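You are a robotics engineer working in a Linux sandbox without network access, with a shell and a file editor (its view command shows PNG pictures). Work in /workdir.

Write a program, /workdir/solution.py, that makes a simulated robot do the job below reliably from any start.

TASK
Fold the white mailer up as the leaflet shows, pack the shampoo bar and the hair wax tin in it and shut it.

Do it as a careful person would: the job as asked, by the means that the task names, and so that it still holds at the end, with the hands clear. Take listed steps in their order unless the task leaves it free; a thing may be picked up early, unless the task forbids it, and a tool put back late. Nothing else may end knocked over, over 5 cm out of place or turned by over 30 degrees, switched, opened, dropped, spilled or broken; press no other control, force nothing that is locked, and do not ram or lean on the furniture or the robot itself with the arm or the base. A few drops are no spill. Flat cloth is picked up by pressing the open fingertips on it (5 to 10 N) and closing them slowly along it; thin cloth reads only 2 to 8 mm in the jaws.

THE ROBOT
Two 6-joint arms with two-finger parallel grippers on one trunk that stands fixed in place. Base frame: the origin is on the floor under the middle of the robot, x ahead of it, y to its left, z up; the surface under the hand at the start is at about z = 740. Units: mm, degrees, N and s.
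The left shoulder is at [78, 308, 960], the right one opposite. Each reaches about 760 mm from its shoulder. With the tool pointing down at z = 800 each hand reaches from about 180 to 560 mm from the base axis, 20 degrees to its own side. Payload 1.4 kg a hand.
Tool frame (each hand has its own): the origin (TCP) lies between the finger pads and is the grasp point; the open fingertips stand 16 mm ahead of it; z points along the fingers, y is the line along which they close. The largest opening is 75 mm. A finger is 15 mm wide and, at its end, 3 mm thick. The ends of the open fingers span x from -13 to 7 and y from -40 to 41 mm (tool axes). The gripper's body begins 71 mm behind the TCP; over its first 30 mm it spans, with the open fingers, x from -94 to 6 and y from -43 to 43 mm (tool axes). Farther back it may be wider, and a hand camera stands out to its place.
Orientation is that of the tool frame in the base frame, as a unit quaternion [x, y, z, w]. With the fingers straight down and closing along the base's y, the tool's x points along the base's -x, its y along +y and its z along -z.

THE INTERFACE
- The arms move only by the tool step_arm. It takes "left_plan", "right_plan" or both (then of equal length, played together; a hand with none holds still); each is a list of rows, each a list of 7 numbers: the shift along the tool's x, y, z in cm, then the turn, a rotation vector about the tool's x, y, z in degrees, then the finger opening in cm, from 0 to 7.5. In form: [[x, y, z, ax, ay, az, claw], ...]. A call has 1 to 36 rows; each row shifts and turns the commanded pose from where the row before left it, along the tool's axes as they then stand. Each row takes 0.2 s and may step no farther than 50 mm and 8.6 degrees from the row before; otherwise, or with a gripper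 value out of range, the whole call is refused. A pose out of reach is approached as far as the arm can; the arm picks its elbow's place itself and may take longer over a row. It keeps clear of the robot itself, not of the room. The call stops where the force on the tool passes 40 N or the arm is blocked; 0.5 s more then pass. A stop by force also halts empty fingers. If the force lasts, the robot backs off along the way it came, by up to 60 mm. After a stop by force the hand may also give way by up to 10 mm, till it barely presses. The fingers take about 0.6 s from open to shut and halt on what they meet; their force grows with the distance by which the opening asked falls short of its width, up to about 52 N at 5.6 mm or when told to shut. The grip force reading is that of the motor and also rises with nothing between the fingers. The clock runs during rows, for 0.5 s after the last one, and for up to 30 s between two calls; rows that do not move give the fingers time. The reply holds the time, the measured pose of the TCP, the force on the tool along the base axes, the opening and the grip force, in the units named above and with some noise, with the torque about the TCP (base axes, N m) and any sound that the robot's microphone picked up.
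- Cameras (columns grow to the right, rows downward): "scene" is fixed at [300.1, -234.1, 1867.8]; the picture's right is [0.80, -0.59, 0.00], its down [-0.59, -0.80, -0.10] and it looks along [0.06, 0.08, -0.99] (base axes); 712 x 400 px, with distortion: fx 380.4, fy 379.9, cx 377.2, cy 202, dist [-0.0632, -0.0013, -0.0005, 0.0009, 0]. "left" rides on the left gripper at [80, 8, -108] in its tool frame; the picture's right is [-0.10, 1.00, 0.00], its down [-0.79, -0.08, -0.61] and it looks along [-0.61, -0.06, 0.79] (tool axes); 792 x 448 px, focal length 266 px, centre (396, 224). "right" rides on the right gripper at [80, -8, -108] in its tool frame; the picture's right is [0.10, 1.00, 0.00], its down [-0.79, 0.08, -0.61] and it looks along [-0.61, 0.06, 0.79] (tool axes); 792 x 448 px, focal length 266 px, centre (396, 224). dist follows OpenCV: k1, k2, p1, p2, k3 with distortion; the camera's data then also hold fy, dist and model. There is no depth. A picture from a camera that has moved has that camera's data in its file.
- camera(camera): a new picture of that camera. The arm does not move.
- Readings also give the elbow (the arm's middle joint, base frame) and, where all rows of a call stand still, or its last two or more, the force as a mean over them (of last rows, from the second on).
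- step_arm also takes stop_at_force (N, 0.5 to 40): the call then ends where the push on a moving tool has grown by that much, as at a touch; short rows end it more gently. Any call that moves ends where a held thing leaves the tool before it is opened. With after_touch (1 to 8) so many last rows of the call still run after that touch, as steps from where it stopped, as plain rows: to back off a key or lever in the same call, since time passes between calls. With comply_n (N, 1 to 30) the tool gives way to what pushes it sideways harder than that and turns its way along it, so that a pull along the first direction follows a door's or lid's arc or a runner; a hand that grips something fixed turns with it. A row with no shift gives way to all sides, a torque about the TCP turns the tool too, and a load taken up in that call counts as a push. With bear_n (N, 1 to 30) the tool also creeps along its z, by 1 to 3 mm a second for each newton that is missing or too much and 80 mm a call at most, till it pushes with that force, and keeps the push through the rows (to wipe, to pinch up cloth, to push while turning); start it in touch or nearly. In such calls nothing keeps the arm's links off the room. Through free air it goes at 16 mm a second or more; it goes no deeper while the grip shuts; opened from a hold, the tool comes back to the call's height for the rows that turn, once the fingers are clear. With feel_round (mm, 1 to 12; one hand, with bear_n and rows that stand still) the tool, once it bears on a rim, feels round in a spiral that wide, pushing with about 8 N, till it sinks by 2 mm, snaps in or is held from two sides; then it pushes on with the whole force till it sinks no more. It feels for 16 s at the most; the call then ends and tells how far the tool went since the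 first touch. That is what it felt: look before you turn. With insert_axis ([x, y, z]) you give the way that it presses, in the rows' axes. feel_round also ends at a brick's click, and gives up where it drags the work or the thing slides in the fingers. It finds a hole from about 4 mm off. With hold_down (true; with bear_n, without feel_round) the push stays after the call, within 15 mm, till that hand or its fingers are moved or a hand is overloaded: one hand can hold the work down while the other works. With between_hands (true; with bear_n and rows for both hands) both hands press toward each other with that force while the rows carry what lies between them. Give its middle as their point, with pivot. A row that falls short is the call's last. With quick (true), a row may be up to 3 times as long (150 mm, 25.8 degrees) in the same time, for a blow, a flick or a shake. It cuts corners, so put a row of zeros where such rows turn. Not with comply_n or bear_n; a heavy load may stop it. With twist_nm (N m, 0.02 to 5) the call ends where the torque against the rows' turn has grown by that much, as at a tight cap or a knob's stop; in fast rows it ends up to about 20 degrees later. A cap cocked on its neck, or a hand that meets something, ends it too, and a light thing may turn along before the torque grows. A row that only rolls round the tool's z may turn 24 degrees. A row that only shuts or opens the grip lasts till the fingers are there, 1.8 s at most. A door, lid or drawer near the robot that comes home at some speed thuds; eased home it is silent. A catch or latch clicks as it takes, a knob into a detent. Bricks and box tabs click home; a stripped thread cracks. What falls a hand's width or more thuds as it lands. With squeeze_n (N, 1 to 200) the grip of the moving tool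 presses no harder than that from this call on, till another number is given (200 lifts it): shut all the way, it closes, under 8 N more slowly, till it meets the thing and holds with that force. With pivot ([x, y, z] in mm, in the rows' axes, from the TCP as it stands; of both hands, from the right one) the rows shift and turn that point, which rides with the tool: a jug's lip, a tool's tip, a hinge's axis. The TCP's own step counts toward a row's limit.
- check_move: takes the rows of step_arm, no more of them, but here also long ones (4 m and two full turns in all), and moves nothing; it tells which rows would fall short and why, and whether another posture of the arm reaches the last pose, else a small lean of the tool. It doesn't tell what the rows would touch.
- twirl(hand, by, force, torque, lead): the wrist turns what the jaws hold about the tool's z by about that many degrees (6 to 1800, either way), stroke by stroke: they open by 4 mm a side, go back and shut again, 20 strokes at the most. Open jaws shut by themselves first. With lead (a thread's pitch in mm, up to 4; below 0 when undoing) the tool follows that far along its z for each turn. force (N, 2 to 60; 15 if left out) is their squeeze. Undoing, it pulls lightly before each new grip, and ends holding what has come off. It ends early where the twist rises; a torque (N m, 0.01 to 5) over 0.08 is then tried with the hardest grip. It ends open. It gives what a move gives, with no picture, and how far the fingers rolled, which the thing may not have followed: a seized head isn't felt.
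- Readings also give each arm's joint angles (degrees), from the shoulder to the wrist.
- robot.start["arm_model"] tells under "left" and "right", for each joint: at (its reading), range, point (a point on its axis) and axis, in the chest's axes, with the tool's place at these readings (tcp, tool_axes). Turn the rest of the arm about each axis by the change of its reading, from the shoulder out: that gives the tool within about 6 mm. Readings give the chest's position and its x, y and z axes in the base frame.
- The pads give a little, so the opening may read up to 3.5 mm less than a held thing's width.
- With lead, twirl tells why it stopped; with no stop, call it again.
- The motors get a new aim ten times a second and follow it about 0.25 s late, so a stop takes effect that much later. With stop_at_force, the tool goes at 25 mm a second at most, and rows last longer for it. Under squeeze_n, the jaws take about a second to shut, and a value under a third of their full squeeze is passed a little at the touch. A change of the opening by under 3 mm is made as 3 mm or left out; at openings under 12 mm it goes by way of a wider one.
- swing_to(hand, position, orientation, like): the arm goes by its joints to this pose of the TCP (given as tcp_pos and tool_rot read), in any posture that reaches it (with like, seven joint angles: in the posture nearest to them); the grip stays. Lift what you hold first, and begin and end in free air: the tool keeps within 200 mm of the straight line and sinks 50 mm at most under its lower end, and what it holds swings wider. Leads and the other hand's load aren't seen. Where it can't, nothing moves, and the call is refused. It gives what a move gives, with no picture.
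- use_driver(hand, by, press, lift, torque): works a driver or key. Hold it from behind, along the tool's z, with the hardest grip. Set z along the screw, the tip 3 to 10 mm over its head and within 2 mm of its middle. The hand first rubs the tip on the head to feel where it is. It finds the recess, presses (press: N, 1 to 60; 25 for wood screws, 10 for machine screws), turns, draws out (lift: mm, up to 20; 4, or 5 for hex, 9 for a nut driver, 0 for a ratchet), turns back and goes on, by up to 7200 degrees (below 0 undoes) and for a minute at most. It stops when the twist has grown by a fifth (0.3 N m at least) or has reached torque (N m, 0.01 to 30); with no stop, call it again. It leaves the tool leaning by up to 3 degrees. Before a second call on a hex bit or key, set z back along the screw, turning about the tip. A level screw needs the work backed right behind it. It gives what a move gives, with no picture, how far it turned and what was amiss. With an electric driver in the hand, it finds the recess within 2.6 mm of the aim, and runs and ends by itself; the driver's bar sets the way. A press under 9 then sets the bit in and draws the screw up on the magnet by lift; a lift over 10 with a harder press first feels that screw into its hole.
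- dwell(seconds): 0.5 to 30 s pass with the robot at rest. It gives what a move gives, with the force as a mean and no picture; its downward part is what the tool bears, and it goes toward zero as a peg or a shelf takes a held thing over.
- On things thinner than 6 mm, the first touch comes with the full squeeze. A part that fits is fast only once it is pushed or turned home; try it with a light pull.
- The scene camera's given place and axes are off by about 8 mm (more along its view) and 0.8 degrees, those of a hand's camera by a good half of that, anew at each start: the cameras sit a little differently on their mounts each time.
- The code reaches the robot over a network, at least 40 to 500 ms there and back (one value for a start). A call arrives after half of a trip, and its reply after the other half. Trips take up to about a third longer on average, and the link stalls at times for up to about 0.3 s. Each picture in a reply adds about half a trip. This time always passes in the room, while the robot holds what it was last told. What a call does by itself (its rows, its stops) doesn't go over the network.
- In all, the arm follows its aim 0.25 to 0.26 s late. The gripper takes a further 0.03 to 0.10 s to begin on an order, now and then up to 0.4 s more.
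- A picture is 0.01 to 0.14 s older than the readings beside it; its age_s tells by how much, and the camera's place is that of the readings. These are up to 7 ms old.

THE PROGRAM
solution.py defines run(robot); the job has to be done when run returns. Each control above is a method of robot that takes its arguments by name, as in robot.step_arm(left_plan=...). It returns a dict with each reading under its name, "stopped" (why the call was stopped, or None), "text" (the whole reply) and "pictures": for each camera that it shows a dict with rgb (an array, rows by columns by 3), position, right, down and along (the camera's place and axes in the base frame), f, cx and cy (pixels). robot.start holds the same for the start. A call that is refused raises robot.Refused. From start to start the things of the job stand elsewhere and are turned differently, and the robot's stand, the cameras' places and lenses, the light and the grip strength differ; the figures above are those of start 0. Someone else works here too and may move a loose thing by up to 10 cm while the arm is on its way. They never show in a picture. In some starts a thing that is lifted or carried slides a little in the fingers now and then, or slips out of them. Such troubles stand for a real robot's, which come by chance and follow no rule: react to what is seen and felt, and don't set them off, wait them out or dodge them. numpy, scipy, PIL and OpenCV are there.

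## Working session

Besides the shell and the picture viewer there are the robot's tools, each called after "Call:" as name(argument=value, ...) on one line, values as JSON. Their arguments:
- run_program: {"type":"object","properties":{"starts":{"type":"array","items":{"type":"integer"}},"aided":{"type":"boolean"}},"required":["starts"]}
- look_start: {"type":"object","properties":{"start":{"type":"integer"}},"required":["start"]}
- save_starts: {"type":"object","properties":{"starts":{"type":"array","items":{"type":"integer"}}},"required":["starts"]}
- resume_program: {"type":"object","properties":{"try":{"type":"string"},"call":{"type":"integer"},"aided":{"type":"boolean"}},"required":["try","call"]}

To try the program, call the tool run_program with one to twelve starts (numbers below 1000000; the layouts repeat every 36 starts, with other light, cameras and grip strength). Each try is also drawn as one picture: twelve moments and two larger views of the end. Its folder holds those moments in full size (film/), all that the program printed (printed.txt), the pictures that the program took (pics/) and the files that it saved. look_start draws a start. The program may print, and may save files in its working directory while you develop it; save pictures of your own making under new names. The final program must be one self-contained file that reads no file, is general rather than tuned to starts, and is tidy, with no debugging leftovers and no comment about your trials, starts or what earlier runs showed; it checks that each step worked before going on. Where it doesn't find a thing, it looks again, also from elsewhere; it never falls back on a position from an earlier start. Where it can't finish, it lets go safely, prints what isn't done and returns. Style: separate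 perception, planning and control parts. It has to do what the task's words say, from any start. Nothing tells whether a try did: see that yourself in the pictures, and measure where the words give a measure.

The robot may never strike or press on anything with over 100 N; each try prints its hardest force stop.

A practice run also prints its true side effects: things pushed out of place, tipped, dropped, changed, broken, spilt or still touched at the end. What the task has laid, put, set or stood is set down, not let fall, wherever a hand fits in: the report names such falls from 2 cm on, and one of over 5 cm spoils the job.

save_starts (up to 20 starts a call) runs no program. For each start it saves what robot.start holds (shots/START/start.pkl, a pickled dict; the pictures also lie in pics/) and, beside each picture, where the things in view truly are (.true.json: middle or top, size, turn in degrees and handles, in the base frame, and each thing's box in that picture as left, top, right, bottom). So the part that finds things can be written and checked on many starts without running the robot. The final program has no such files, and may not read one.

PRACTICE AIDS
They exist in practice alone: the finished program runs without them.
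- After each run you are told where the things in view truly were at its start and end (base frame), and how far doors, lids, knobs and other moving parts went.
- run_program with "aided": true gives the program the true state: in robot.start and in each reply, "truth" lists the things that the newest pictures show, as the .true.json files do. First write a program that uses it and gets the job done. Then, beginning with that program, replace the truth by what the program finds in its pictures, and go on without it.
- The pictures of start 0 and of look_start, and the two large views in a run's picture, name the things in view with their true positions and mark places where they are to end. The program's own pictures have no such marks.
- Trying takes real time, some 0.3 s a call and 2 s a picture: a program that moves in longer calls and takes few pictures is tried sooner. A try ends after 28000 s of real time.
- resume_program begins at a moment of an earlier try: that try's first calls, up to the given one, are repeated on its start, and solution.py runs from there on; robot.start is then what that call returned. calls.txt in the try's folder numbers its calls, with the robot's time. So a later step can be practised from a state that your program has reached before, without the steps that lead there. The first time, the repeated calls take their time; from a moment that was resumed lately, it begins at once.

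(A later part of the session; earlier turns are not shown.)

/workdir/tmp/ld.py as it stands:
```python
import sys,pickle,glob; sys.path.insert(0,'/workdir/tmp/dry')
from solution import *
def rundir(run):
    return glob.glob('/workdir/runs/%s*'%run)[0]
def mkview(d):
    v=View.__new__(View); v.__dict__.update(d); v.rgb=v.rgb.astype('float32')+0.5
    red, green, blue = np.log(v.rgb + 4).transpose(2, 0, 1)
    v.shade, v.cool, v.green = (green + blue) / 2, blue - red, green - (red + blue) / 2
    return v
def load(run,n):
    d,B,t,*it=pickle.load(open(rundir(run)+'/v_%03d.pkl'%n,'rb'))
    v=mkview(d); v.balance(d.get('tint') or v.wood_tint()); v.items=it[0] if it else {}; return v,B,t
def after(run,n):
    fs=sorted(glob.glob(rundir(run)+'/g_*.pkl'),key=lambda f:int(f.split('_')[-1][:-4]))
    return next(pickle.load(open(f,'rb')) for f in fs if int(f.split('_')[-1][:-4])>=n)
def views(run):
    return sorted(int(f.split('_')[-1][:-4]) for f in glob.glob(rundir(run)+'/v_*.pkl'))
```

Call:
run_program(starts=[115,122,119,127,129,130,131,132], aided=true)

```text
start 115: the program ran to its end; ended at 894 s after 532 calls; force stops 0; side effects: order box front is still touched; picture: runs/085_start115/film.png
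truly, at the start (base frame, mm): white mailer middle [458.0, -86.0, 741.0], turned -103.0 degrees; shampoo bar middle [485.0, 300.0, 750.0], turned -66.0 degrees; white mailer inside top [462.0, -87.0, 743.0], turned -103.0 degrees; hair wax tin middle [530.0, -364.0, 749.0], turned 44.0 degrees; white mailer left front ear middle [403.0, 32.0, 741.0], turned to -0.0 degrees (shut 90.0, open 0.0); white mailer left wall top middle [492.0, 58.0, 741.0], turned to -0.0 degrees (shut 90.0, open 0.0); white mailer front wall middle [378.0, -67.0, 741.0], turned to 0.0 degrees (shut 90.0, open 0.0); white mailer left outer wall middle [484.0, 25.0, 741.0], turned to -0.0 degrees (shut 90.0, open 0.0); white mailer left inner wall middle [499.0, 90.0, 741.0], turned to -0.0 degrees (shut 90.0, open 0.0); white mailer left back ear middle [560.0, -5.0, 741.0], turned to 0.0 degrees (shut 90.0, open 0.0); white mailer right front ear middle [356.0, -167.0, 741.0], turned to -0.0 degrees (shut 90.0, open 0.0); white mailer back wall middle [538.0, -105.0, 741.0], turned to -0.0 degrees (shut 90.0, open 0.0); white mailer right outer wall middle [431.0, -197.0, 741.0], turned to -0.0 degrees (shut 90.0, open 0.0); white mailer right inner wall middle [416.0, -262.0, 741.0], turned to -0.0 degrees (shut 90.0, open 0.0); white mailer left lid wing middle [637.0, -32.0, 741.0], turned to 0.0 degrees (shut 90.0, open 0.0); white mailer right wall top middle [424.0, -230.0, 741.0], turned to -0.0 degrees (shut 90.0, open 0.0)
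truly, at the end (base frame, mm): white mailer middle [418.0, 3.0, 742.0], turned -90.0 degrees; shampoo bar middle [415.0, -29.0, 753.0], turned 0.0 degrees; white mailer inside top [422.0, 3.0, 743.0], turned -90.0 degrees; hair wax tin middle [415.0, 36.0, 752.0], turned 45.0 degrees; white mailer left front ear middle [389.0, 83.0, 771.0], turned to 89.5 degrees (shut 90.0, open 0.0); white mailer front wall middle [367.0, 3.0, 772.0], turned to 89.7 degrees (shut 90.0, open 0.0); white mailer left inner wall middle [418.0, 79.0, 772.0], turned to 85.3 degrees (shut 90.0, open 0.0); white mailer left wall top middle [418.0, 83.0, 802.0], turned to 94.0 degrees (shut 90.0, open 0.0); white mailer left outer wall middle [418.0, 86.0, 772.0], turned to 89.6 degrees (shut 90.0, open 0.0); white mailer tuck flap middle [454.0, 3.0, 928.0], turned to 0.4 degrees (shut 90.0, open 0.0); white mailer right lid wing middle [465.0, -91.0, 852.0], turned to -1.4 degrees (shut 90.0, open 0.0); white mailer back wall middle [470.0, 3.0, 772.0], turned to 89.5 degrees (shut 90.0, open 0.0); white mailer lid middle [464.0, 3.0, 852.0], turned to 7.7 degrees (shut 90.0, open 0.0); white mailer right front ear middle [389.0, -77.0, 771.0], turned to 89.8 degrees (shut 90.0, open 0.0); white mailer left lid wing middle [463.0, 97.0, 852.0], turned to 1.3 degrees (shut 90.0, open 0.0); white mailer right inner wall middle [418.0, -74.0, 772.0], turned to 85.2 degrees (shut 90.0, open 0.0)
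truly, parts that move: white mailer left front ear turns from 90 (shut) to 0 (open) degrees: -0 at the start, -6.1 to 163.9 on the way, 89.5 at the end; white mailer left wall top turns from 90 (shut) to 0 (open) degrees: -0 at the start, -0 to 96.9 on the way, 94 at the end; white mailer front wall turns from 90 (shut) to 0 (open) degrees: 0 at the start, 0 to 137.8 on the way, 89.7 at the end; white mailer left outer wall turns from 90 (shut) to 0 (open) degrees: -0 at the start, -0 to 90.5 on the way, 89.6 at the end; white mailer left inner wall turns from 90 (shut) to 0 (open) degrees: -0 at the start, -0 to 115 on the way, 85.3 at the end; white mailer left back ear turns from 90 (shut) to 0 (open) degrees: 0 at the start, -18.7 to 164.1 on the way, 89.5 at the end; white mailer right front ear turns from 90 (shut) to 0 (open) degrees: -0 at the start, -6.1 to 160.8 on the way, 89.8 at the end; white mailer back wall turns from 90 (shut) to 0 (open) degrees: -0 at the start, -0 to 143.1 on the way, 89.5 at the end
Trouble when trying to fold the tuck and the right wing: the mailer does not look as it should.
Trouble when trying to fold the tuck and the right wing: the mailer does not look as it should.
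Trouble when trying to fold the tuck and the right wing: the mailer does not look as it should.
Trouble when trying to fold the tuck and the right wing: the mailer does not look as it should.
Trouble when trying to fold the tuck and the right wing: the mailer does not look as it should.

start 122: the program ran to its end; ended at 931 s after 531 calls; force stops 0; side effects: order box front is still touched; picture: runs/085_start122/film.png
truly, at the start (base frame, mm): white mailer middle [451.0, 14.0, 741.0], turned -135.0 degrees; shampoo bar middle [478.0, 245.0, 750.0], turned -77.0 degrees; white mailer inside top [453.0, 11.0, 743.0], turned -135.0 degrees; hair wax tin middle [357.0, -276.0, 749.0], turned 55.0 degrees; white mailer right inner wall middle [323.0, -114.0, 741.0], turned to -0.0 degrees (shut 90.0, open 0.0); white mailer right wall top middle [346.0, -90.0, 741.0], turned to -0.0 degrees (shut 90.0, open 0.0); white mailer right outer wall middle [370.0, -67.0, 741.0], turned to -0.0 degrees (shut 90.0, open 0.0); white mailer right back ear middle [435.0, -115.0, 741.0], turned to 0.0 degrees (shut 90.0, open 0.0); white mailer right front ear middle [321.0, -1.0, 741.0], turned to -0.0 degrees (shut 90.0, open 0.0); white mailer right lid wing middle [499.0, -168.0, 741.0], turned to 0.0 degrees (shut 90.0, open 0.0); white mailer back wall middle [509.0, -44.0, 741.0], turned to -0.0 degrees (shut 90.0, open 0.0); white mailer front wall middle [393.0, 72.0, 741.0], turned to 0.0 degrees (shut 90.0, open 0.0); white mailer lid middle [565.0, -101.0, 741.0], turned to -0.0 degrees (shut 90.0, open 0.0); white mailer left back ear middle [580.0, 29.0, 741.0], turned to 0.0 degrees (shut 90.0, open 0.0); white mailer left front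 ear middle [466.0, 143.0, 741.0], turned to -0.0 degrees (shut 90.0, open 0.0); white mailer left outer wall middle [531.0, 95.0, 741.0], turned to -0.0 degrees (shut 90.0, open 0.0)
truly, at the end (base frame, mm): white mailer middle [422.0, -8.0, 742.0], turned -91.0 degrees; shampoo bar middle [419.0, -40.0, 753.0], turned -1.0 degrees; white mailer inside top [426.0, -8.0, 743.0], turned -91.0 degrees; hair wax tin middle [422.0, 28.0, 752.0], turned 55.0 degrees; white mailer left front ear middle [394.0, 73.0, 771.0], turned to 89.5 degrees (shut 90.0, open 0.0); white mailer front wall middle [370.0, -7.0, 772.0], turned to 89.6 degrees (shut 90.0, open 0.0); white mailer left inner wall middle [423.0, 69.0, 772.0], turned to 85.4 degrees (shut 90.0, open 0.0); white mailer left wall top middle [423.0, 72.0, 802.0], turned to 93.9 degrees (shut 90.0, open 0.0); white mailer left outer wall middle [424.0, 76.0, 772.0], turned to 89.6 degrees (shut 90.0, open 0.0); white mailer tuck flap middle [460.0, -9.0, 928.0], turned to 0.5 degrees (shut 90.0, open 0.0); white mailer right lid wing middle [467.0, -103.0, 852.0], turned to -1.2 degrees (shut 90.0, open 0.0); white mailer back wall middle [473.0, -9.0, 772.0], turned to 89.6 degrees (shut 90.0, open 0.0); white mailer lid middle [468.0, -9.0, 852.0], turned to 6.4 degrees (shut 90.0, open 0.0); white mailer right front ear middle [391.0, -87.0, 771.0], turned to 89.7 degrees (shut 90.0, open 0.0); white mailer left lid wing middle [470.0, 85.0, 852.0], turned to 1.2 degrees (shut 90.0, open 0.0); white mailer right inner wall middle [420.0, -84.0, 773.0], turned to 93.4 degrees (shut 90.0, open 0.0)
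truly, parts that move: white mailer right inner wall turns from 90 (shut) to 0 (open) degrees: -0 at the start, -0 to 111 on the way, 93.4 at the end; white mailer right wall top turns from 90 (shut) to 0 (open) degrees: -0 at the start, -0 to 99.1 on the way, 85.9 at the end; white mailer right outer wall turns from 90 (shut) to 0 (open) degrees: -0 at the start, -0 to 90.5 on the way, 89.6 at the end; white mailer right back ear turns from 90 (shut) to 0 (open) degrees: 0 at the start, -21.4 to 168.2 on the way, 89.5 at the end; white mailer right front ear turns from 90 (shut) to 0 (open) degrees: -0 at the start, -22.4 to 166.3 on the way, 89.7 at the end; white mailer right lid wing turns from 90 (shut) to 0 (open) degrees: 0 at the start, -1.2 to 0 on the way, -1.2 at the end; white mailer back wall turns from 90 (shut) to 0 (open) degrees: -0 at the start, -0 to 144.1 on the way, 89.6 at the end; white mailer front wall turns from 90 (shut) to 0 (open) degrees: 0 at the start, 0 to 144.5 on the way, 89.6 at the end
Trouble when trying to fold the tuck and the right wing: the mailer does not look as it should.
Trouble when trying to fold the tuck and the right wing: the mailer does not look as it should.
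Trouble when trying to fold the tuck and the right wing: the mailer does not look as it should.
Trouble when trying to fold the tuck and the right wing: the mailer does not look as it should.
Trouble when trying to fold the tuck and the right wing: the mailer does not look as it should.

start 119: the program ran to its end; ended at 1059 s after 529 calls; force stops 0; side effects: none; picture: runs/085_start119/film.png
truly, at the start (base frame, mm): white mailer middle [541.0, 217.0, 741.0], turned 162.0 degrees; shampoo bar middle [499.0, 467.0, 750.0], turned -15.0 degrees; white mailer inside top [539.0, 213.0, 743.0], turned 162.0 degrees; hair wax tin middle [456.0, -199.0, 749.0], turned -65.0 degrees; white mailer right inner wall middle [369.0, 273.0, 741.0], turned to -0.0 degrees (shut 90.0, open 0.0); white mailer right wall top middle [400.0, 263.0, 741.0], turned to -0.0 degrees (shut 90.0, open 0.0); white mailer right front ear middle [468.0, 325.0, 741.0], turned to -0.0 degrees (shut 90.0, open 0.0); white mailer right outer wall middle [432.0, 252.0, 741.0], turned to -0.0 degrees (shut 90.0, open 0.0)
truly, at the end (base frame, mm): white mailer left wall top middle [425.0, 79.0, 802.0], turned to 93.9 degrees (shut 90.0, open 0.0); white mailer right wall top middle [427.0, -81.0, 803.0], turned to 87.2 degrees (shut 90.0, open 0.0); white mailer left outer wall middle [425.0, 82.0, 772.0], turned to 89.6 degrees (shut 90.0, open 0.0); white mailer right outer wall middle [427.0, -85.0, 772.0], turned to 89.6 degrees (shut 90.0, open 0.0); white mailer left inner wall middle [425.0, 75.0, 772.0], turned to 85.4 degrees (shut 90.0, open 0.0); white mailer left lid wing middle [427.0, 71.0, 778.0], turned to 89.0 degrees (shut 90.0,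 open 0.0); white mailer right inner wall middle [427.0, -78.0, 773.0], turned to 92.1 degrees (shut 90.0, open 0.0); white mailer right lid wing middle [429.0, -74.0, 778.0], turned to 89.0 degrees (shut 90.0, open 0.0); white mailer lid middle [427.0, -1.0, 800.0], turned to 91.5 degrees (shut 90.0, open 0.0); white mailer front wall middle [374.0, -2.0, 772.0], turned to 89.3 degrees (shut 90.0, open 0.0); white mailer back wall middle [477.0, 0.0, 772.0], turned to 91.1 degrees (shut 90.0, open 0.0)
truly, parts that move: white mailer right inner wall turns from 90 (shut) to 0 (open) degrees: -0 at the start, -0 to 109 on the way, 92.1 at the end; white mailer right wall top turns from 90 (shut) to 0 (open) degrees: -0 at the start, -0 to 98.9 on the way, 87.2 at the end; white mailer right front ear turns from 90 (shut) to 0 (open) degrees: -0 at the start, -14.1 to 166.9 on the way, 90 at the end; white mailer right outer wall turns from 90 (shut) to 0 (open) degrees: -0 at the start, -0 to 90.5 on the way, 89.6 at the end; white mailer right back ear turns from 90 (shut) to 0 (open) degrees: 0 at the start, -18.9 to 171.9 on the way, 90 at the end; white mailer front wall turns from 90 (shut) to 0 (open) degrees: 0 at the start, 0 to 141.6 on the way, 89.3 at the end; white mailer right lid wing turns from 90 (shut) to 0 (open) degrees: 0 at the start, 0 to 147.9 on the way, 89 at the end; white mailer back wall turns from 90 (shut) to 0 (open) degrees: -0 at the start, -0 to 143.2 on the way, 91.1 at the end

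start 127: the program ran to its end; ended at 950 s after 518 calls; force stops 0; side effects: none; picture: runs/085_start127/film.png
truly, at the start (base frame, mm): white mailer middle [474.0, 43.0, 741.0], turned -45.0 degrees; shampoo bar middle [458.0, 350.0, 750.0], turned 136.0 degrees; white mailer inside top [477.0, 45.0, 743.0], turned -45.0 degrees; hair wax tin middle [323.0, -170.0, 749.0], turned -32.0 degrees; white mailer left front ear middle [345.0, 58.0, 741.0], turned to -0.0 degrees (shut 90.0, open 0.0); white mailer front wall middle [416.0, -15.0, 741.0], turned to 0.0 degrees (shut 90.0, open 0.0); white mailer left outer wall middle [394.0, 123.0, 741.0], turned to -0.0 degrees (shut 90.0, open 0.0); white mailer left wall top middle [370.0, 147.0, 741.0], turned to -0.0 degrees (shut 90.0, open 0.0); white mailer right front ear middle [489.0, -87.0, 741.0], turned to -0.0 degrees (shut 90.0, open 0.0); white mailer left inner wall middle [346.0, 171.0, 741.0], turned to -0.0 degrees (shut 90.0, open 0.0); white mailer right outer wall middle [554.0, -38.0, 741.0], turned to -0.0 degrees (shut 90.0, open 0.0); white mailer left back ear middle [459.0, 172.0, 741.0], turned to 0.0 degrees (shut 90.0, open 0.0); white mailer back wall middle [532.0, 100.0, 741.0], turned to -0.0 degrees (shut 90.0, open 0.0); white mailer right wall top middle [578.0, -62.0, 741.0], turned to -0.0 degrees (shut 90.0, open 0.0); white mailer right inner wall middle [602.0, -86.0, 741.0], turned to -0.0 degrees (shut 90.0, open 0.0); white mailer right back ear middle [603.0, 27.0, 741.0], turned to 0.0 degrees (shut 90.0, open 0.0)
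truly, at the end (base frame, mm): white mailer right wall top middle [412.0, -82.0, 802.0], turned to 93.9 degrees (shut 90.0, open 0.0); white mailer left wall top middle [412.0, 79.0, 802.0], turned to 94.0 degrees (shut 90.0, open 0.0); white mailer right outer wall middle [412.0, -85.0, 772.0], turned to 89.6 degrees (shut 90.0, open 0.0); white mailer right inner wall middle [412.0, -78.0, 772.0], turned to 85.4 degrees (shut 90.0, open 0.0); white mailer right lid wing middle [414.0, -73.0, 778.0], turned to 90.1 degrees (shut 90.0, open 0.0); white mailer left outer wall middle [412.0, 82.0, 772.0], turned to 89.6 degrees (shut 90.0, open 0.0); white mailer left inner wall middle [412.0, 75.0, 772.0], turned to 85.3 degrees (shut 90.0, open 0.0); white mailer left lid wing middle [413.0, 71.0, 778.0], turned to 89.0 degrees (shut 90.0, open 0.0); white mailer lid middle [412.0, -1.0, 800.0], turned to 91.5 degrees (shut 90.0, open 0.0); white mailer front wall middle [360.0, -1.0, 772.0], turned to 89.3 degrees (shut 90.0, open 0.0); white mailer tuck flap middle [363.0, -1.0, 771.0], turned to 88.1 degrees (shut 90.0, open 0.0); white mailer back wall middle [463.0, -1.0, 772.0], turned to 91.1 degrees (shut 90.0, open 0.0)
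truly, parts that move: white mailer left front ear turns from 90 (shut) to 0 (open) degrees: -0 at the start, -12.8 to 164.7 on the way, 89.5 at the end; white mailer front wall turns from 90 (shut) to 0 (open) degrees: 0 at the start, 0 to 141 on the way, 89.3 at the end; white mailer left outer wall turns from 90 (shut) to 0 (open) degrees: -0 at the start, -0 to 90.5 on the way, 89.6 at the end; white mailer left wall top turns from 90 (shut) to 0 (open) degrees: -0 at the start, -0 to 97.7 on the way, 94 at the end; white mailer right front ear turns from 90 (shut) to 0 (open) degrees: -0 at the start, -12.8 to 164.6 on the way, 89.7 at the end; white mailer left inner wall turns from 90 (shut) to 0 (open) degrees: -0 at the start, -0 to 108.8 on the way, 85.3 at the end; white mailer right outer wall turns from 90 (shut) to 0 (open) degrees: -0 at the start, -0 to 90.5 on the way, 89.6 at the end; white mailer left back ear turns from 90 (shut) to 0 (open) degrees: 0 at the start, -22.9 to 162.6 on the way, 89.4 at the end

start 129: the program ran to its end; ended at 932 s after 512 calls; force stops 0; side effects: none; picture: runs/085_start129/film.png
truly, at the start (base frame, mm): white mailer middle [450.0, -155.0, 741.0], turned 41.0 degrees; shampoo bar middle [531.0, 314.0, 750.0], turned -39.0 degrees; white mailer inside top [448.0, -152.0, 743.0], turned 41.0 degrees; hair wax tin middle [394.0, -381.0, 749.0], turned -144.0 degrees; white mailer left inner wall middle [314.0, -274.0, 741.0], turned to -0.0 degrees (shut 90.0, open 0.0); white mailer left wall top middle [339.0, -252.0, 741.0], turned to -0.0 degrees (shut 90.0, open 0.0); white mailer left outer wall middle [364.0, -230.0, 741.0], turned to -0.0 degrees (shut 90.0, open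 0.0); white mailer left back ear middle [320.0, -162.0, 741.0], turned to 0.0 degrees (shut 90.0, open 0.0); white mailer left front ear middle [426.0, -283.0, 741.0], turned to -0.0 degrees (shut 90.0, open 0.0); white mailer left lid wing middle [272.0, -95.0, 741.0], turned to 0.0 degrees (shut 90.0, open 0.0); white mailer back wall middle [396.0, -93.0, 741.0], turned to -0.0 degrees (shut 90.0, open 0.0); white mailer front wall middle [504.0, -217.0, 741.0], turned to 0.0 degrees (shut 90.0, open 0.0); white mailer lid middle [343.0, -33.0, 741.0], turned to -0.0 degrees (shut 90.0, open 0.0); white mailer tuck flap middle [293.0, 25.0, 741.0], turned to -0.0 degrees (shut 90.0, open 0.0); white mailer right back ear middle [475.0, -27.0, 741.0], turned to 0.0 degrees (shut 90.0, open 0.0); white mailer right outer wall middle [536.0, -80.0, 741.0], turned to -0.0 degrees (shut 90.0, open 0.0)
truly, at the end (base frame, mm): white mailer right wall top middle [411.0, -90.0, 802.0], turned to 94.0 degrees (shut 90.0, open 0.0); white mailer right outer wall middle [411.0, -93.0, 772.0], turned to 89.6 degrees (shut 90.0, open 0.0); white mailer left wall top middle [410.0, 71.0, 802.0], turned to 94.0 degrees (shut 90.0, open 0.0); white mailer right inner wall middle [411.0, -86.0, 772.0], turned to 85.3 degrees (shut 90.0, open 0.0); white mailer right lid wing middle [412.0, -82.0, 778.0], turned to 89.1 degrees (shut 90.0, open 0.0); white mailer left outer wall middle [410.0, 74.0, 772.0], turned to 89.6 degrees (shut 90.0, open 0.0); white mailer left inner wall middle [410.0, 67.0, 772.0], turned to 85.3 degrees (shut 90.0, open 0.0); white mailer left lid wing middle [411.0, 63.0, 778.0], turned to 89.0 degrees (shut 90.0, open 0.0); white mailer lid middle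 [411.0, -9.0, 800.0], turned to 91.5 degrees (shut 90.0, open 0.0); white mailer front wall middle [358.0, -10.0, 772.0], turned to 89.3 degrees (shut 90.0, open 0.0); white mailer tuck flap middle [362.0, -10.0, 771.0], turned to 88.1 degrees (shut 90.0, open 0.0); white mailer back wall middle [461.0, -9.0, 772.0], turned to 91.1 degrees (shut 90.0, open 0.0)
truly, parts that move: white mailer left inner wall turns from 90 (shut) to 0 (open) degrees: -0 at the start, -0 to 112.1 on the way, 85.3 at the end; white mailer left wall top turns from 90 (shut) to 0 (open) degrees: -0 at the start, -0 to 97 on the way, 94 at the end; white mailer left outer wall turns from 90 (shut) to 0 (open) degrees: -0 at the start, -0 to 90.6 on the way, 89.6 at the end; white mailer left back ear turns from 90 (shut) to 0 (open) degrees: 0 at the start, -21.2 to 162.7 on the way, 89.4 at the end; white mailer left front ear turns from 90 (shut) to 0 (open) degrees: -0 at the start, -8.3 to 162.4 on the way, 89.4 at the end; white mailer left lid wing turns from 90 (shut) to 0 (open) degrees: 0 at the start, 0 to 147 on the way, 89 at the end; white mailer back wall turns from 90 (shut) to 0 (open) degrees: -0 at the start, -0 to 144 on the way, 91.1 at the end; white mailer front wall turns from 90 (shut) to 0 (open) degrees: 0 at the start, 0 to 138.8 on the way, 89.3 at the end

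start 130: the program ran to its end; ended at 1336 s after 668 calls; force stops 0; side effects: none; picture: runs/085_start130/film.png
truly, at the start (base frame, mm): white mailer middle [434.0, -45.0, 741.0], turned -121.0 degrees; shampoo bar middle [490.0, 274.0, 750.0], turned -46.0 degrees; white mailer inside top [438.0, -47.0, 743.0], turned -121.0 degrees; hair wax tin middle [410.0, -412.0, 749.0], turned -7.0 degrees; white mailer right inner wall middle [341.0, -200.0, 741.0], turned to -0.0 degrees (shut 90.0, open 0.0); white mailer right wall top middle [358.0, -172.0, 741.0], turned to -0.0 degrees (shut 90.0, open 0.0); white mailer right outer wall middle [375.0, -143.0, 741.0], turned to -0.0 degrees (shut 90.0, open 0.0); white mailer left front ear middle [418.0, 84.0, 741.0], turned to -0.0 degrees (shut 90.0, open 0.0); white mailer right front ear middle [312.0, -91.0, 741.0], turned to -0.0 degrees (shut 90.0, open 0.0); white mailer front wall middle [364.0, -3.0, 741.0], turned to 0.0 degrees (shut 90.0, open 0.0); white mailer right back ear middle [450.0, -174.0, 741.0], turned to 0.0 degrees (shut 90.0, open 0.0); white mailer left outer wall middle [493.0, 53.0, 741.0], turned to -0.0 degrees (shut 90.0, open 0.0); white mailer left wall top middle [511.0, 82.0, 741.0], turned to -0.0 degrees (shut 90.0, open 0.0); white mailer right lid wing middle [525.0, -210.0, 741.0], turned to 0.0 degrees (shut 90.0, open 0.0); white mailer left inner wall middle [528.0, 110.0, 741.0], turned to -0.0 degrees (shut 90.0, open 0.0); white mailer back wall middle [505.0, -87.0, 741.0], turned to -0.0 degrees (shut 90.0, open 0.0)
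truly, at the end (base frame, mm): white mailer right wall top middle [408.0, -96.0, 803.0], turned to 80.8 degrees (shut 90.0, open 0.0); white mailer right outer wall middle [408.0, -99.0, 772.0], turned to 89.6 degrees (shut 90.0, open 0.0); white mailer right inner wall middle [409.0, -92.0, 774.0], turned to 98.5 degrees (shut 90.0, open 0.0); white mailer right lid wing middle [410.0, -88.0, 778.0], turned to 89.0 degrees (shut 90.0, open 0.0); white mailer left wall top middle [425.0, 64.0, 802.0], turned to 93.6 degrees (shut 90.0, open 0.0); white mailer left outer wall middle [425.0, 67.0, 772.0], turned to 89.6 degrees (shut 90.0, open 0.0); white mailer left inner wall middle [424.0, 60.0, 772.0], turned to 85.7 degrees (shut 90.0, open 0.0); white mailer left lid wing middle [425.0, 56.0, 778.0], turned to 89.6 degrees (shut 90.0, open 0.0); white mailer lid middle [417.0, -16.0, 800.0], turned to 91.5 degrees (shut 90.0, open 0.0); white mailer front wall middle [365.0, -10.0, 772.0], turned to 89.3 degrees (shut 90.0, open 0.0); white mailer tuck flap middle [368.0, -11.0, 771.0], turned to 88.1 degrees (shut 90.0, open 0.0); white mailer back wall middle [467.0, -21.0, 772.0], turned to 91.1 degrees (shut 90.0, open 0.0)
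truly, parts that move: white mailer right inner wall turns from 90 (shut) to 0 (open) degrees: -0 at the start, -0.1 to 114.2 on the way, 98.5 at the end; white mailer right wall top turns from 90 (shut) to 0 (open) degrees: -0 at the start, -0 to 99.1 on the way, 80.8 at the end; white mailer right outer wall turns from 90 (shut) to 0 (open) degrees: -0 at the start, -0.2 to 90.4 on the way, 89.6 at the end; white mailer left front ear turns from 90 (shut) to 0 (open) degrees: -0 at the start, -6.7 to 164.8 on the way, 89.5 at the end; white mailer right front ear turns from 90 (shut) to 0 (open) degrees: -0 at the start, -22.4 to 165.9 on the way, 89.9 at the end; white mailer front wall turns from 90 (shut) to 0 (open) degrees: 0 at the start, 0 to 138.1 on the way, 89.3 at the end; white mailer right back ear turns from 90 (shut) to 0 (open) degrees: 0 at the start, -13.3 to 169.6 on the way, 89.5 at the end; white mailer left outer wall turns from 90 (shut) to 0 (open) degrees: -0 at the start, -0 to 90.5 on the way, 89.6 at the end
Trouble when trying to fold the right wall: the right wall is not locked.
Trouble when trying to pack the thing on the right: stopped in row 9 (right hand): the held thing left the tool; the commanded pose is now the measured one.
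Trouble when trying to pack the thing on the right: stopped in row 5 (right hand): the held thing left the tool; the commanded pose is now the measured one.

start 131: the program ran to its end; ended at 1135 s after 539 calls; force stops 0; side effects: none; picture: runs/085_start131/film.png
truly, at the start (base frame, mm): white mailer middle [356.0, 61.0, 741.0], turned -75.0 degrees; shampoo bar middle [451.0, 364.0, 750.0], turned 131.0 degrees; white mailer inside top [360.0, 62.0, 743.0], turned -75.0 degrees; hair wax tin middle [496.0, -317.0, 749.0], turned 152.0 degrees; white mailer left inner wall middle [311.0, 236.0, 741.0], turned to -0.0 degrees (shut 90.0, open 0.0); white mailer left wall top middle [319.0, 204.0, 741.0], turned to -0.0 degrees (shut 90.0, open 0.0); white mailer right inner wall middle [402.0, -114.0, 741.0], turned to -0.0 degrees (shut 90.0, open 0.0); white mailer left outer wall middle [328.0, 171.0, 741.0], turned to -0.0 degrees (shut 90.0, open 0.0); white mailer right wall top middle [393.0, -82.0, 741.0], turned to -0.0 degrees (shut 90.0, open 0.0)
truly, at the end (base frame, mm): white mailer right wall top middle [412.0, -74.0, 803.0], turned to 83.3 degrees (shut 90.0, open 0.0); white mailer left wall top middle [410.0, 86.0, 802.0], turned to 93.9 degrees (shut 90.0, open 0.0); white mailer left outer wall middle [410.0, 89.0, 772.0], turned to 89.6 degrees (shut 90.0, open 0.0); white mailer right outer wall middle [412.0, -78.0, 772.0], turned to 89.6 degrees (shut 90.0, open 0.0); white mailer right inner wall middle [412.0, -70.0, 774.0], turned to 96.0 degrees (shut 90.0, open 0.0); white mailer left inner wall middle [410.0, 82.0, 772.0], turned to 85.4 degrees (shut 90.0, open 0.0); white mailer left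 lid wing middle [411.0, 78.0, 778.0], turned to 89.0 degrees (shut 90.0, open 0.0); white mailer right lid wing middle [413.0, -66.0, 778.0], turned to 89.0 degrees (shut 90.0, open 0.0); white mailer lid middle [411.0, 6.0, 800.0], turned to 91.5 degrees (shut 90.0, open 0.0); white mailer front wall middle [359.0, 5.0, 772.0], turned to 89.3 degrees (shut 90.0, open 0.0); white mailer back wall middle [462.0, 7.0, 772.0], turned to 91.1 degrees (shut 90.0, open 0.0)
truly, parts that move: white mailer left inner wall turns from 90 (shut) to 0 (open) degrees: -0 at the start, -0 to 109.1 on the way, 85.4 at the end; white mailer left wall top turns from 90 (shut) to 0 (open) degrees: -0 at the start, -0.1 to 98.3 on the way, 93.9 at the end; white mailer right inner wall turns from 90 (shut) to 0 (open) degrees: -0 at the start, -0 to 111.1 on the way, 96 at the end; white mailer left outer wall turns from 90 (shut) to 0 (open) degrees: -0 at the start, -0 to 90.4 on the way, 89.6 at the end; white mailer right wall top turns from 90 (shut) to 0 (open) degrees: -0 at the start, -0 to 98.9 on the way, 83.3 at the end; white mailer left back ear turns from 90 (shut) to 0 (open) degrees: 0 at the start, -22 to 155 on the way, 89.4 at the end; white mailer left front ear turns from 90 (shut) to 0 (open) degrees: -0 at the start, -11.1 to 163.2 on the way, 89.4 at the end; white mailer left lid wing turns from 90 (shut) to 0 (open) degrees: 0 at the start, 0 to 147.7 on the way, 89 at the end

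start 132: the program ran to its end; ended at 990 s after 516 calls; force stops 0; side effects: none; picture: runs/085_start132/film.png
truly, at the start (base frame, mm): white mailer middle [377.0, -125.0, 741.0], turned -122.0 degrees; shampoo bar middle [313.0, 245.0, 750.0], turned -110.0 degrees; white mailer inside top [381.0, -127.0, 743.0], turned -122.0 degrees; hair wax tin middle [385.0, -490.0, 749.0], turned 175.0 degrees; white mailer left front ear middle [362.0, 5.0, 741.0], turned to -0.0 degrees (shut 90.0, open 0.0); white mailer front wall middle [308.0, -82.0, 741.0], turned to 0.0 degrees (shut 90.0, open 0.0); white mailer right inner wall middle [282.0, -279.0, 741.0], turned to -0.0 degrees (shut 90.0, open 0.0); white mailer right wall top middle [300.0, -251.0, 741.0], turned to -0.0 degrees (shut 90.0, open 0.0); white mailer right back ear middle [392.0, -254.0, 741.0], turned to 0.0 degrees (shut 90.0, open 0.0); white mailer left outer wall middle [437.0, -28.0, 741.0], turned to -0.0 degrees (shut 90.0, open 0.0); white mailer right outer wall middle [317.0, -222.0, 741.0], turned to -0.0 degrees (shut 90.0, open 0.0); white mailer left wall top middle [455.0, 1.0, 741.0], turned to -0.0 degrees (shut 90.0, open 0.0); white mailer left inner wall middle [472.0, 29.0, 741.0], turned to -0.0 degrees (shut 90.0, open 0.0); white mailer right lid wing middle [466.0, -290.0, 741.0], turned to 0.0 degrees (shut 90.0, open 0.0); white mailer right front ear middle [255.0, -170.0, 741.0], turned to -0.0 degrees (shut 90.0, open 0.0); white mailer back wall middle [447.0, -168.0, 741.0], turned to -0.0 degrees (shut 90.0, open 0.0)
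truly, at the end (base frame, mm): white mailer left wall top middle [419.0, 76.0, 802.0], turned to 94.0 degrees (shut 90.0, open 0.0); white mailer right wall top middle [419.0, -85.0, 802.0], turned to 94.0 degrees (shut 90.0, open 0.0); white mailer left outer wall middle [419.0, 79.0, 772.0], turned to 89.6 degrees (shut 90.0, open 0.0); white mailer right outer wall middle [419.0, -88.0, 772.0], turned to 89.6 degrees (shut 90.0, open 0.0); white mailer left inner wall middle [419.0, 72.0, 772.0], turned to 85.3 degrees (shut 90.0, open 0.0); white mailer left lid wing middle [420.0, 68.0, 778.0], turned to 89.0 degrees (shut 90.0, open 0.0); white mailer right inner wall middle [419.0, -81.0, 772.0], turned to 85.4 degrees (shut 90.0, open 0.0); white mailer right lid wing middle [420.0, -77.0, 778.0], turned to 89.0 degrees (shut 90.0, open 0.0); white mailer lid middle [419.0, -4.0, 800.0], turned to 91.5 degrees (shut 90.0, open 0.0); white mailer front wall middle [367.0, -4.0, 772.0], turned to 89.3 degrees (shut 90.0, open 0.0); white mailer back wall middle [470.0, -5.0, 772.0], turned to 91.1 degrees (shut 90.0, open 0.0)
truly, parts that move: white mailer left front ear turns from 90 (shut) to 0 (open) degrees: -0 at the start, -16.8 to 165.5 on the way, 89.5 at the end; white mailer front wall turns from 90 (shut) to 0 (open) degrees: 0 at the start, 0 to 142.4 on the way, 89.3 at the end; white mailer right inner wall turns from 90 (shut) to 0 (open) degrees: -0 at the start, -0 to 114.1 on the way, 85.4 at the end; white mailer right wall top turns from 90 (shut) to 0 (open) degrees: -0 at the start, -0 to 99 on the way, 94 at the end; white mailer right back ear turns from 90 (shut) to 0 (open) degrees: 0 at the start, -23.9 to 169.1 on the way, 90.1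 at the end; white mailer left outer wall turns from 90 (shut) to 0 (open) degrees: -0 at the start, -0 to 90.5 on the way, 89.6 at the end; white mailer right outer wall turns from 90 (shut) to 0 (open) degrees: -0 at the start, -0 to 90.4 on the way, 89.6 at the end; white mailer left wall top turns from 90 (shut) to 0 (open) degrees: -0 at the start, -0 to 98.5 on the way, 94 at the end
```

```bash
cd /workdir && cat tmp/ed.py; cat tmp/vw.py; for r in 085_start115 085_start122; do awk '/==== .* fold the tuck/{p=1} p' runs/$r/log.txt | cut -c1-190 | head -14; done; grep -h "G .*crease" runs/085_*/log.txt | cut -c1-120
```

```text
def sub(f,a,b):
    f='/workdir/dev/'+f
    s=open(f).read(); assert s.count(a)==1,(f,a,s.count(a)); open(f,'w').write(s.replace(a,b))
def between(f,a,b,new):
    """replaces from the start of a up to (not including) b"""
    f='/workdir/dev/'+f
    s=open(f).read(); assert s.count(a)==1,(f,a,s.count(a)); i=s.index(a); j=s.index(b,i+1) if b else len(s); open(f,'w').write(s[:i]+new+s[j:])
exec(open('/workdir/tmp/ld.py').read())
# vw.py RUN n n n : pictures with the belief after the glance; n+ shows edge points; n- raw
ims=[]
for a in sys.argv[2:]:
    n=int(a.rstrip('+-b')); v,B,t=load(sys.argv[1],n)
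    if not a.endswith('b'):
        try: B=after(sys.argv[1],n)[0]
        except StopIteration: pass
    if a.endswith('-'):
        im=np.clip(v.rgb[:,:,::-1],0,255).astype('uint8'); im=im[::-1,::-1].copy() if v.name!='scene' else im
    else: im=draw(B,v,pts=a.endswith('+'))
    cv2.putText(im,'%d %s'%(n,v.name),(5,18),0,0.6,(255,0,255),2); ims.append(im)
tile(ims,'/workdir/tmp/a.png',cols=2 if len(ims)>1 else 1)
==== 407 t689 fold the tuck and the right wing
408 t694 take_front:1759 l[-62 -51 67] d[-1 1 2] F[-1 0 4] w30 | 
  G 409-409 take_front:1759 l 0.79/134 0.1s B[412 0 -90] err[-8.0 -0.7 -0.3] topL=90/94 innerL=100/85 topR=82/94 innerR=98/85 | 
410 t695 take_front:1759 l[-63 -52 65] d[-2 -0 0] F[1 1 3] w30 | 
411 t697 take_front:1760 l[-35 -51 34] d[1 0 1] F[-3 -2 1] w30 | 
412 t698 take_front:1761 l[-35 -50 34] d[2 2 1] F[-3 -5 1] w2 | 
413 t702 take_front:1762 l[-38 -57 27] d[-1 -5 -6] F[-0 -1 20] w3 | 
  G 414-415 fold_flaps:1947 rs 0.80/285 0.2s B[412 2 -91] err[-9.2 0.8 -0.6] innerL=100/85 topL=90/94 innerR=98/85 topR=84/94 | 
416 t706 crease:1911 r[86 36 207] d[-0 0 -1] F[1 -7 -2] w30 | 
  G 417-418 crease:1911 r FAILED 4.3s B[412 2 -91] err[-9.2 0.8 -0.6] innerL=100/85 topL=90/94 innerR=98/85 | 
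#### TROUBLE 418 Trouble('the mailer does not look as it should')
419 t715 withdraw:1322 l[-33 -51 33] d[4 6 6] F[1 2 2] w2 | 
420 t716 withdraw:1322 l[-35 -55 29] d[1 2 2] F[-1 0 0] w18 | 
421 t717 withdraw:1322 l[-71 -56 74] d[2 0 -1] F[1 2 -2] w18 | 
==== 404 t718 fold the tuck and the right wing
405 t723 take_front:1759 l[-60 -50 66] d[1 1 2] F[0 1 2] w30 | 
  G 406-406 take_front:1759 l 0.70/147 0.1s B[412 -6 -91] err[-9.3 2.6 0.4] innerL=98/85 innerR=98/93 | 
407 t725 take_front:1759 l[-61 -53 64] d[1 -1 -0] F[-1 -3 0] w30 | 
408 t726 take_front:1760 l[-38 -53 32] d[-2 -2 -1] F[-2 -2 1] w30 | 
409 t727 take_front:1760 l[-37 -51 32] d[-0 0 -1] F[-1 -1 1] w30 | 
410 t729 take_front:1761 l[-36 -50 33] d[1 1 0] F[-1 -2 1] w3 | 
411 t732 take_front:1762 l[-40 -56 28] d[-3 -4 -5] F[1 0 20] w3 | 
  G 412-413 fold_flaps:1947 rs 0.82/256 0.2s B[413 -4 -91] err[-8.8 4.6 0.0] innerL=97/85 innerR=98/93 | 
414 t737 crease:1911 r[88 40 207] d[1 1 -1] F[0 -2 -0] w30 | 
  G 415-416 crease:1911 r FAILED 3.8s B[413 -4 -91] err[-8.8 4.6 0.0] innerL=97/85 innerR=98/93 | 
#### TROUBLE 416 Trouble('the mailer does not look as it should')
417 t745 withdraw:1322 l[-34 -52 33] d[4 5 5] F[-0 -0 2] w3 | 
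418 t746 withdraw:1322 l[-37 -57 29] d[1 0 1] F[0 1 1] w18 | 
  G 417-418 crease:1911 r FAILED 4.3s B[412 2 -91] err[-9.2 0.8 -0.6] innerL=100/85 topL=90/94 innerR=98/85 | 
  G 445-446 crease:1911 r FAILED 4.1s B[413 2 -91] err[-8.5 1.0 -0.7] innerL=101/85 topL=89/94 innerR=99/85 | 
  G 474-475 crease:1911 r FAILED 3.9s B[413 2 -91] err[-8.3 0.6 -0.7] innerL=101/85 topL=88/94 innerR=97/85 | 
  G 502-503 crease:1911 r FAILED 4.2s B[411 3 -90] err[-8.2 0.5 -0.3] innerL=102/85 topL=88/94 innerR=97/85 | 
  G 531-532 crease:1911 r FAILED 3.8s B[411 3 -90] err[-7.5 -0.2 -0.3] innerL=100/85 topL=90/94 innerR=97/85 | 
  G 414-415 crease:1911 r 0.73/93 4.1s B[410 3 -89] err[-16.1 5.0 0.4] innerL=98/85 innerR=98/92 | 
  G 424-425 crease:1919 rs 0.80/222 0.2s B[410 1 -89] err[-15.7 1.9 0.0] innerL=98/85 innerR=98/92 | 
  G 427-428 crease:1911 r 0.79/262 4.4s B[412 3 -88] err[-14.4 3.7 0.6] innerL=98/85 innerR=98/92 | 
  G 437-438 crease:1919 rs 0.83/252 0.2s B[411 1 -89] err[-14.8 1.8 0.3] innerL=98/85 outerL=93/90 innerR=99/92 | 
  G 462-462 crease:1911 l 0.66/159 0.1s B[411 1 -88] err[-15.3 2.2 0.6] innerR=100/92 innerL=96/85 | 
  G 471-472 crease:1919 ls 0.81/287 0.2s B[411 2 -89] err[-15.2 2.5 0.4] innerR=100/92 innerL=96/85 | 
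  G 415-416 crease:1911 r FAILED 3.8s B[413 -4 -91] err[-8.8 4.6 0.0] innerL=97/85 innerR=98/93 | 
  G 443-444 crease:1911 r FAILED 4.3s B[414 -4 -91] err[-8.9 4.8 -0.1] innerL=100/85 innerR=99/93 | 
  G 472-473 crease:1911 r FAILED 4.2s B[414 -5 -91] err[-7.7 3.2 -0.1] innerL=101/85 topL=90/94 innerR=101/93 | 
  G 500-501 crease:1911 r FAILED 4.2s B[414 -5 -91] err[-8.0 3.1 -0.4] innerL=96/85 innerR=100/93 | 
  G 530-531 crease:1911 r FAILED 4.0s B[413 -4 -91] err[-9.0 3.9 -0.4] innerL=92/85 innerR=99/93 | 
  G 405-405 crease:1911 r 0.76/34 0.1s B[413 -4 -90] err[1.7 -1.6 -0.3] innerL=98/85 topL=86/94 innerR=98/85 topR=84/94 
  G 414-415 crease:1919 rs 0.94/236 0.2s B[413 -5 -90] err[2.4 -2.7 -0.1] innerL=98/85 topL=86/94 innerR=98/85 | 
  G 417-417 crease:1911 r 0.72/120 0.1s B[414 -5 -91] err[3.1 -3.0 -0.5] innerL=98/85 topL=86/94 innerR=99/85 topR=83/94
  G 427-428 crease:1919 rs 0.91/269 0.2s B[414 -6 -90] err[2.8 -3.7 0.3] innerL=98/85 topL=86/94 topR=84/94 innerR=99/85
  G 452-452 crease:1911 l 0.61/198 0.1s B[414 -3 -90] err[1.5 -1.4 0.1] innerR=100/85 topR=90/94 innerL=97/85 | 
  G 461-462 crease:1919 ls 0.81/274 0.2s B[413 -3 -90] err[1.1 -0.7 -0.0] innerR=100/85 topR=90/94 innerL=97/85 | 
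  G 400-401 crease:1911 r 0.68/98 4.2s B[410 -6 -90] err[0.6 4.5 0.4] innerL=98/85 innerR=98/85 topR=84/94 | 
  G 410-411 crease:1919 rs 0.84/301 0.2s B[412 -8 -90] err[1.6 1.9 0.3] innerL=98/85 outerL=93/90 innerR=98/85 | 
  G 413-413 crease:1911 r 0.72/110 0.1s B[412 -8 -90] err[2.5 1.9 -0.0] innerL=98/85 outerL=94/90 innerR=97/85 topR=84/9
  G 422-423 crease:1919 rs 0.88/321 0.2s B[412 -9 -90] err[1.6 1.5 0.3] innerL=98/85 outerL=96/90 topR=86/94 innerR=98/8
  G 447-447 crease:1911 l 0.66/153 0.1s B[413 -8 -90] err[2.6 2.3 0.2] innerR=94/85 innerL=95/85 | 
  G 457-458 crease:1919 ls 0.76/269 0.2s B[412 -7 -89] err[2.4 3.1 0.6] innerR=94/85 innerL=95/85 | 
  G 547-548 crease:1911 r 0.69/94 3.5s B[411 -13 -95] err[-4.0 4.0 -0.5] feL=93/89 innerL=94/86 topL=89/94 | 
  G 557-558 crease:1919 rs 0.80/241 0.2s B[410 -13 -96] err[-5.2 3.7 -0.7] feL=93/89 innerL=94/86 topL=89/94 | 
  G 560-560 crease:1911 r 0.69/115 0.1s B[411 -12 -95] err[-3.9 5.0 0.2] feL=93/89 innerL=94/86 topL=89/94 topR=90/81 | 
  G 570-571 crease:1919 rs 0.77/300 0.2s B[410 -13 -95] err[-5.1 4.1 0.0] feL=93/89 innerL=94/86 topL=89/94 wingR=30/27 
  G 595-595 crease:1911 l 0.70/143 0.1s B[412 -14 -96] err[-2.5 3.5 0.0] topR=90/81 innerL=95/86 | 
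  G 605-606 crease:1919 ls 0.80/305 0.2s B[413 -12 -97] err[-2.1 4.8 -0.5] topR=90/81 wingL=30/27 innerL=95/86 | 
  G 420-420 crease:1911 r 0.57/46 0.1s B[414 2 -90] err[4.3 -3.2 -0.3] innerL=93/85 | 
  G 429-430 crease:1919 rs 0.86/225 0.2s B[416 -0 -90] err[4.8 -5.1 -0.1] innerL=93/85 | 
  G 432-432 crease:1911 r 0.71/104 0.1s B[416 0 -90] err[5.4 -4.8 -0.4] innerL=92/85 topR=87/81 | 
  G 442-443 crease:1919 rs 0.89/268 0.2s B[417 -1 -90] err[5.7 -5.7 0.0] innerL=92/85 topR=88/81 | 
  G 469-469 crease:1911 l 0.58/154 0.1s B[414 -0 -91] err[4.0 -5.2 -1.2] innerR=102/98 topR=88/81 innerL=94/85 | 
  G 478-479 crease:1919 ls 0.80/294 0.2s B[414 1 -90] err[3.6 -3.8 -0.4] innerR=102/98 topR=88/81 innerL=95/85 | 
  G 398-398 crease:1911 r 0.93/27 0.1s B[413 3 -90] err[-3.3 8.1 -0.1] innerL=93/85 topL=85/94 innerR=98/85 | 
  G 407-408 crease:1919 rs 0.80/194 0.2s B[414 4 -90] err[-1.9 8.1 -0.2] innerL=93/85 topL=85/94 innerR=98/85 | 
  G 410-410 crease:1911 r 0.70/115 0.1s B[415 5 -90] err[-1.1 8.8 0.1] innerL=93/85 topL=85/94 innerR=100/85 | 
  G 419-420 crease:1919 rs 0.84/265 0.2s B[415 5 -90] err[-1.1 9.5 -0.1] innerL=93/85 topL=85/94 topR=89/94 innerR=100/8
  G 445-445 crease:1911 l 0.70/131 0.1s B[416 3 -90] err[-2.1 8.2 0.5] innerR=100/85 topR=88/94 innerL=90/85 topL=87/94 
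  G 456-457 crease:1919 ls 0.80/293 0.2s B[416 4 -90] err[-2.0 8.8 0.2] innerR=100/85 topR=88/94 topL=87/94 | 
```

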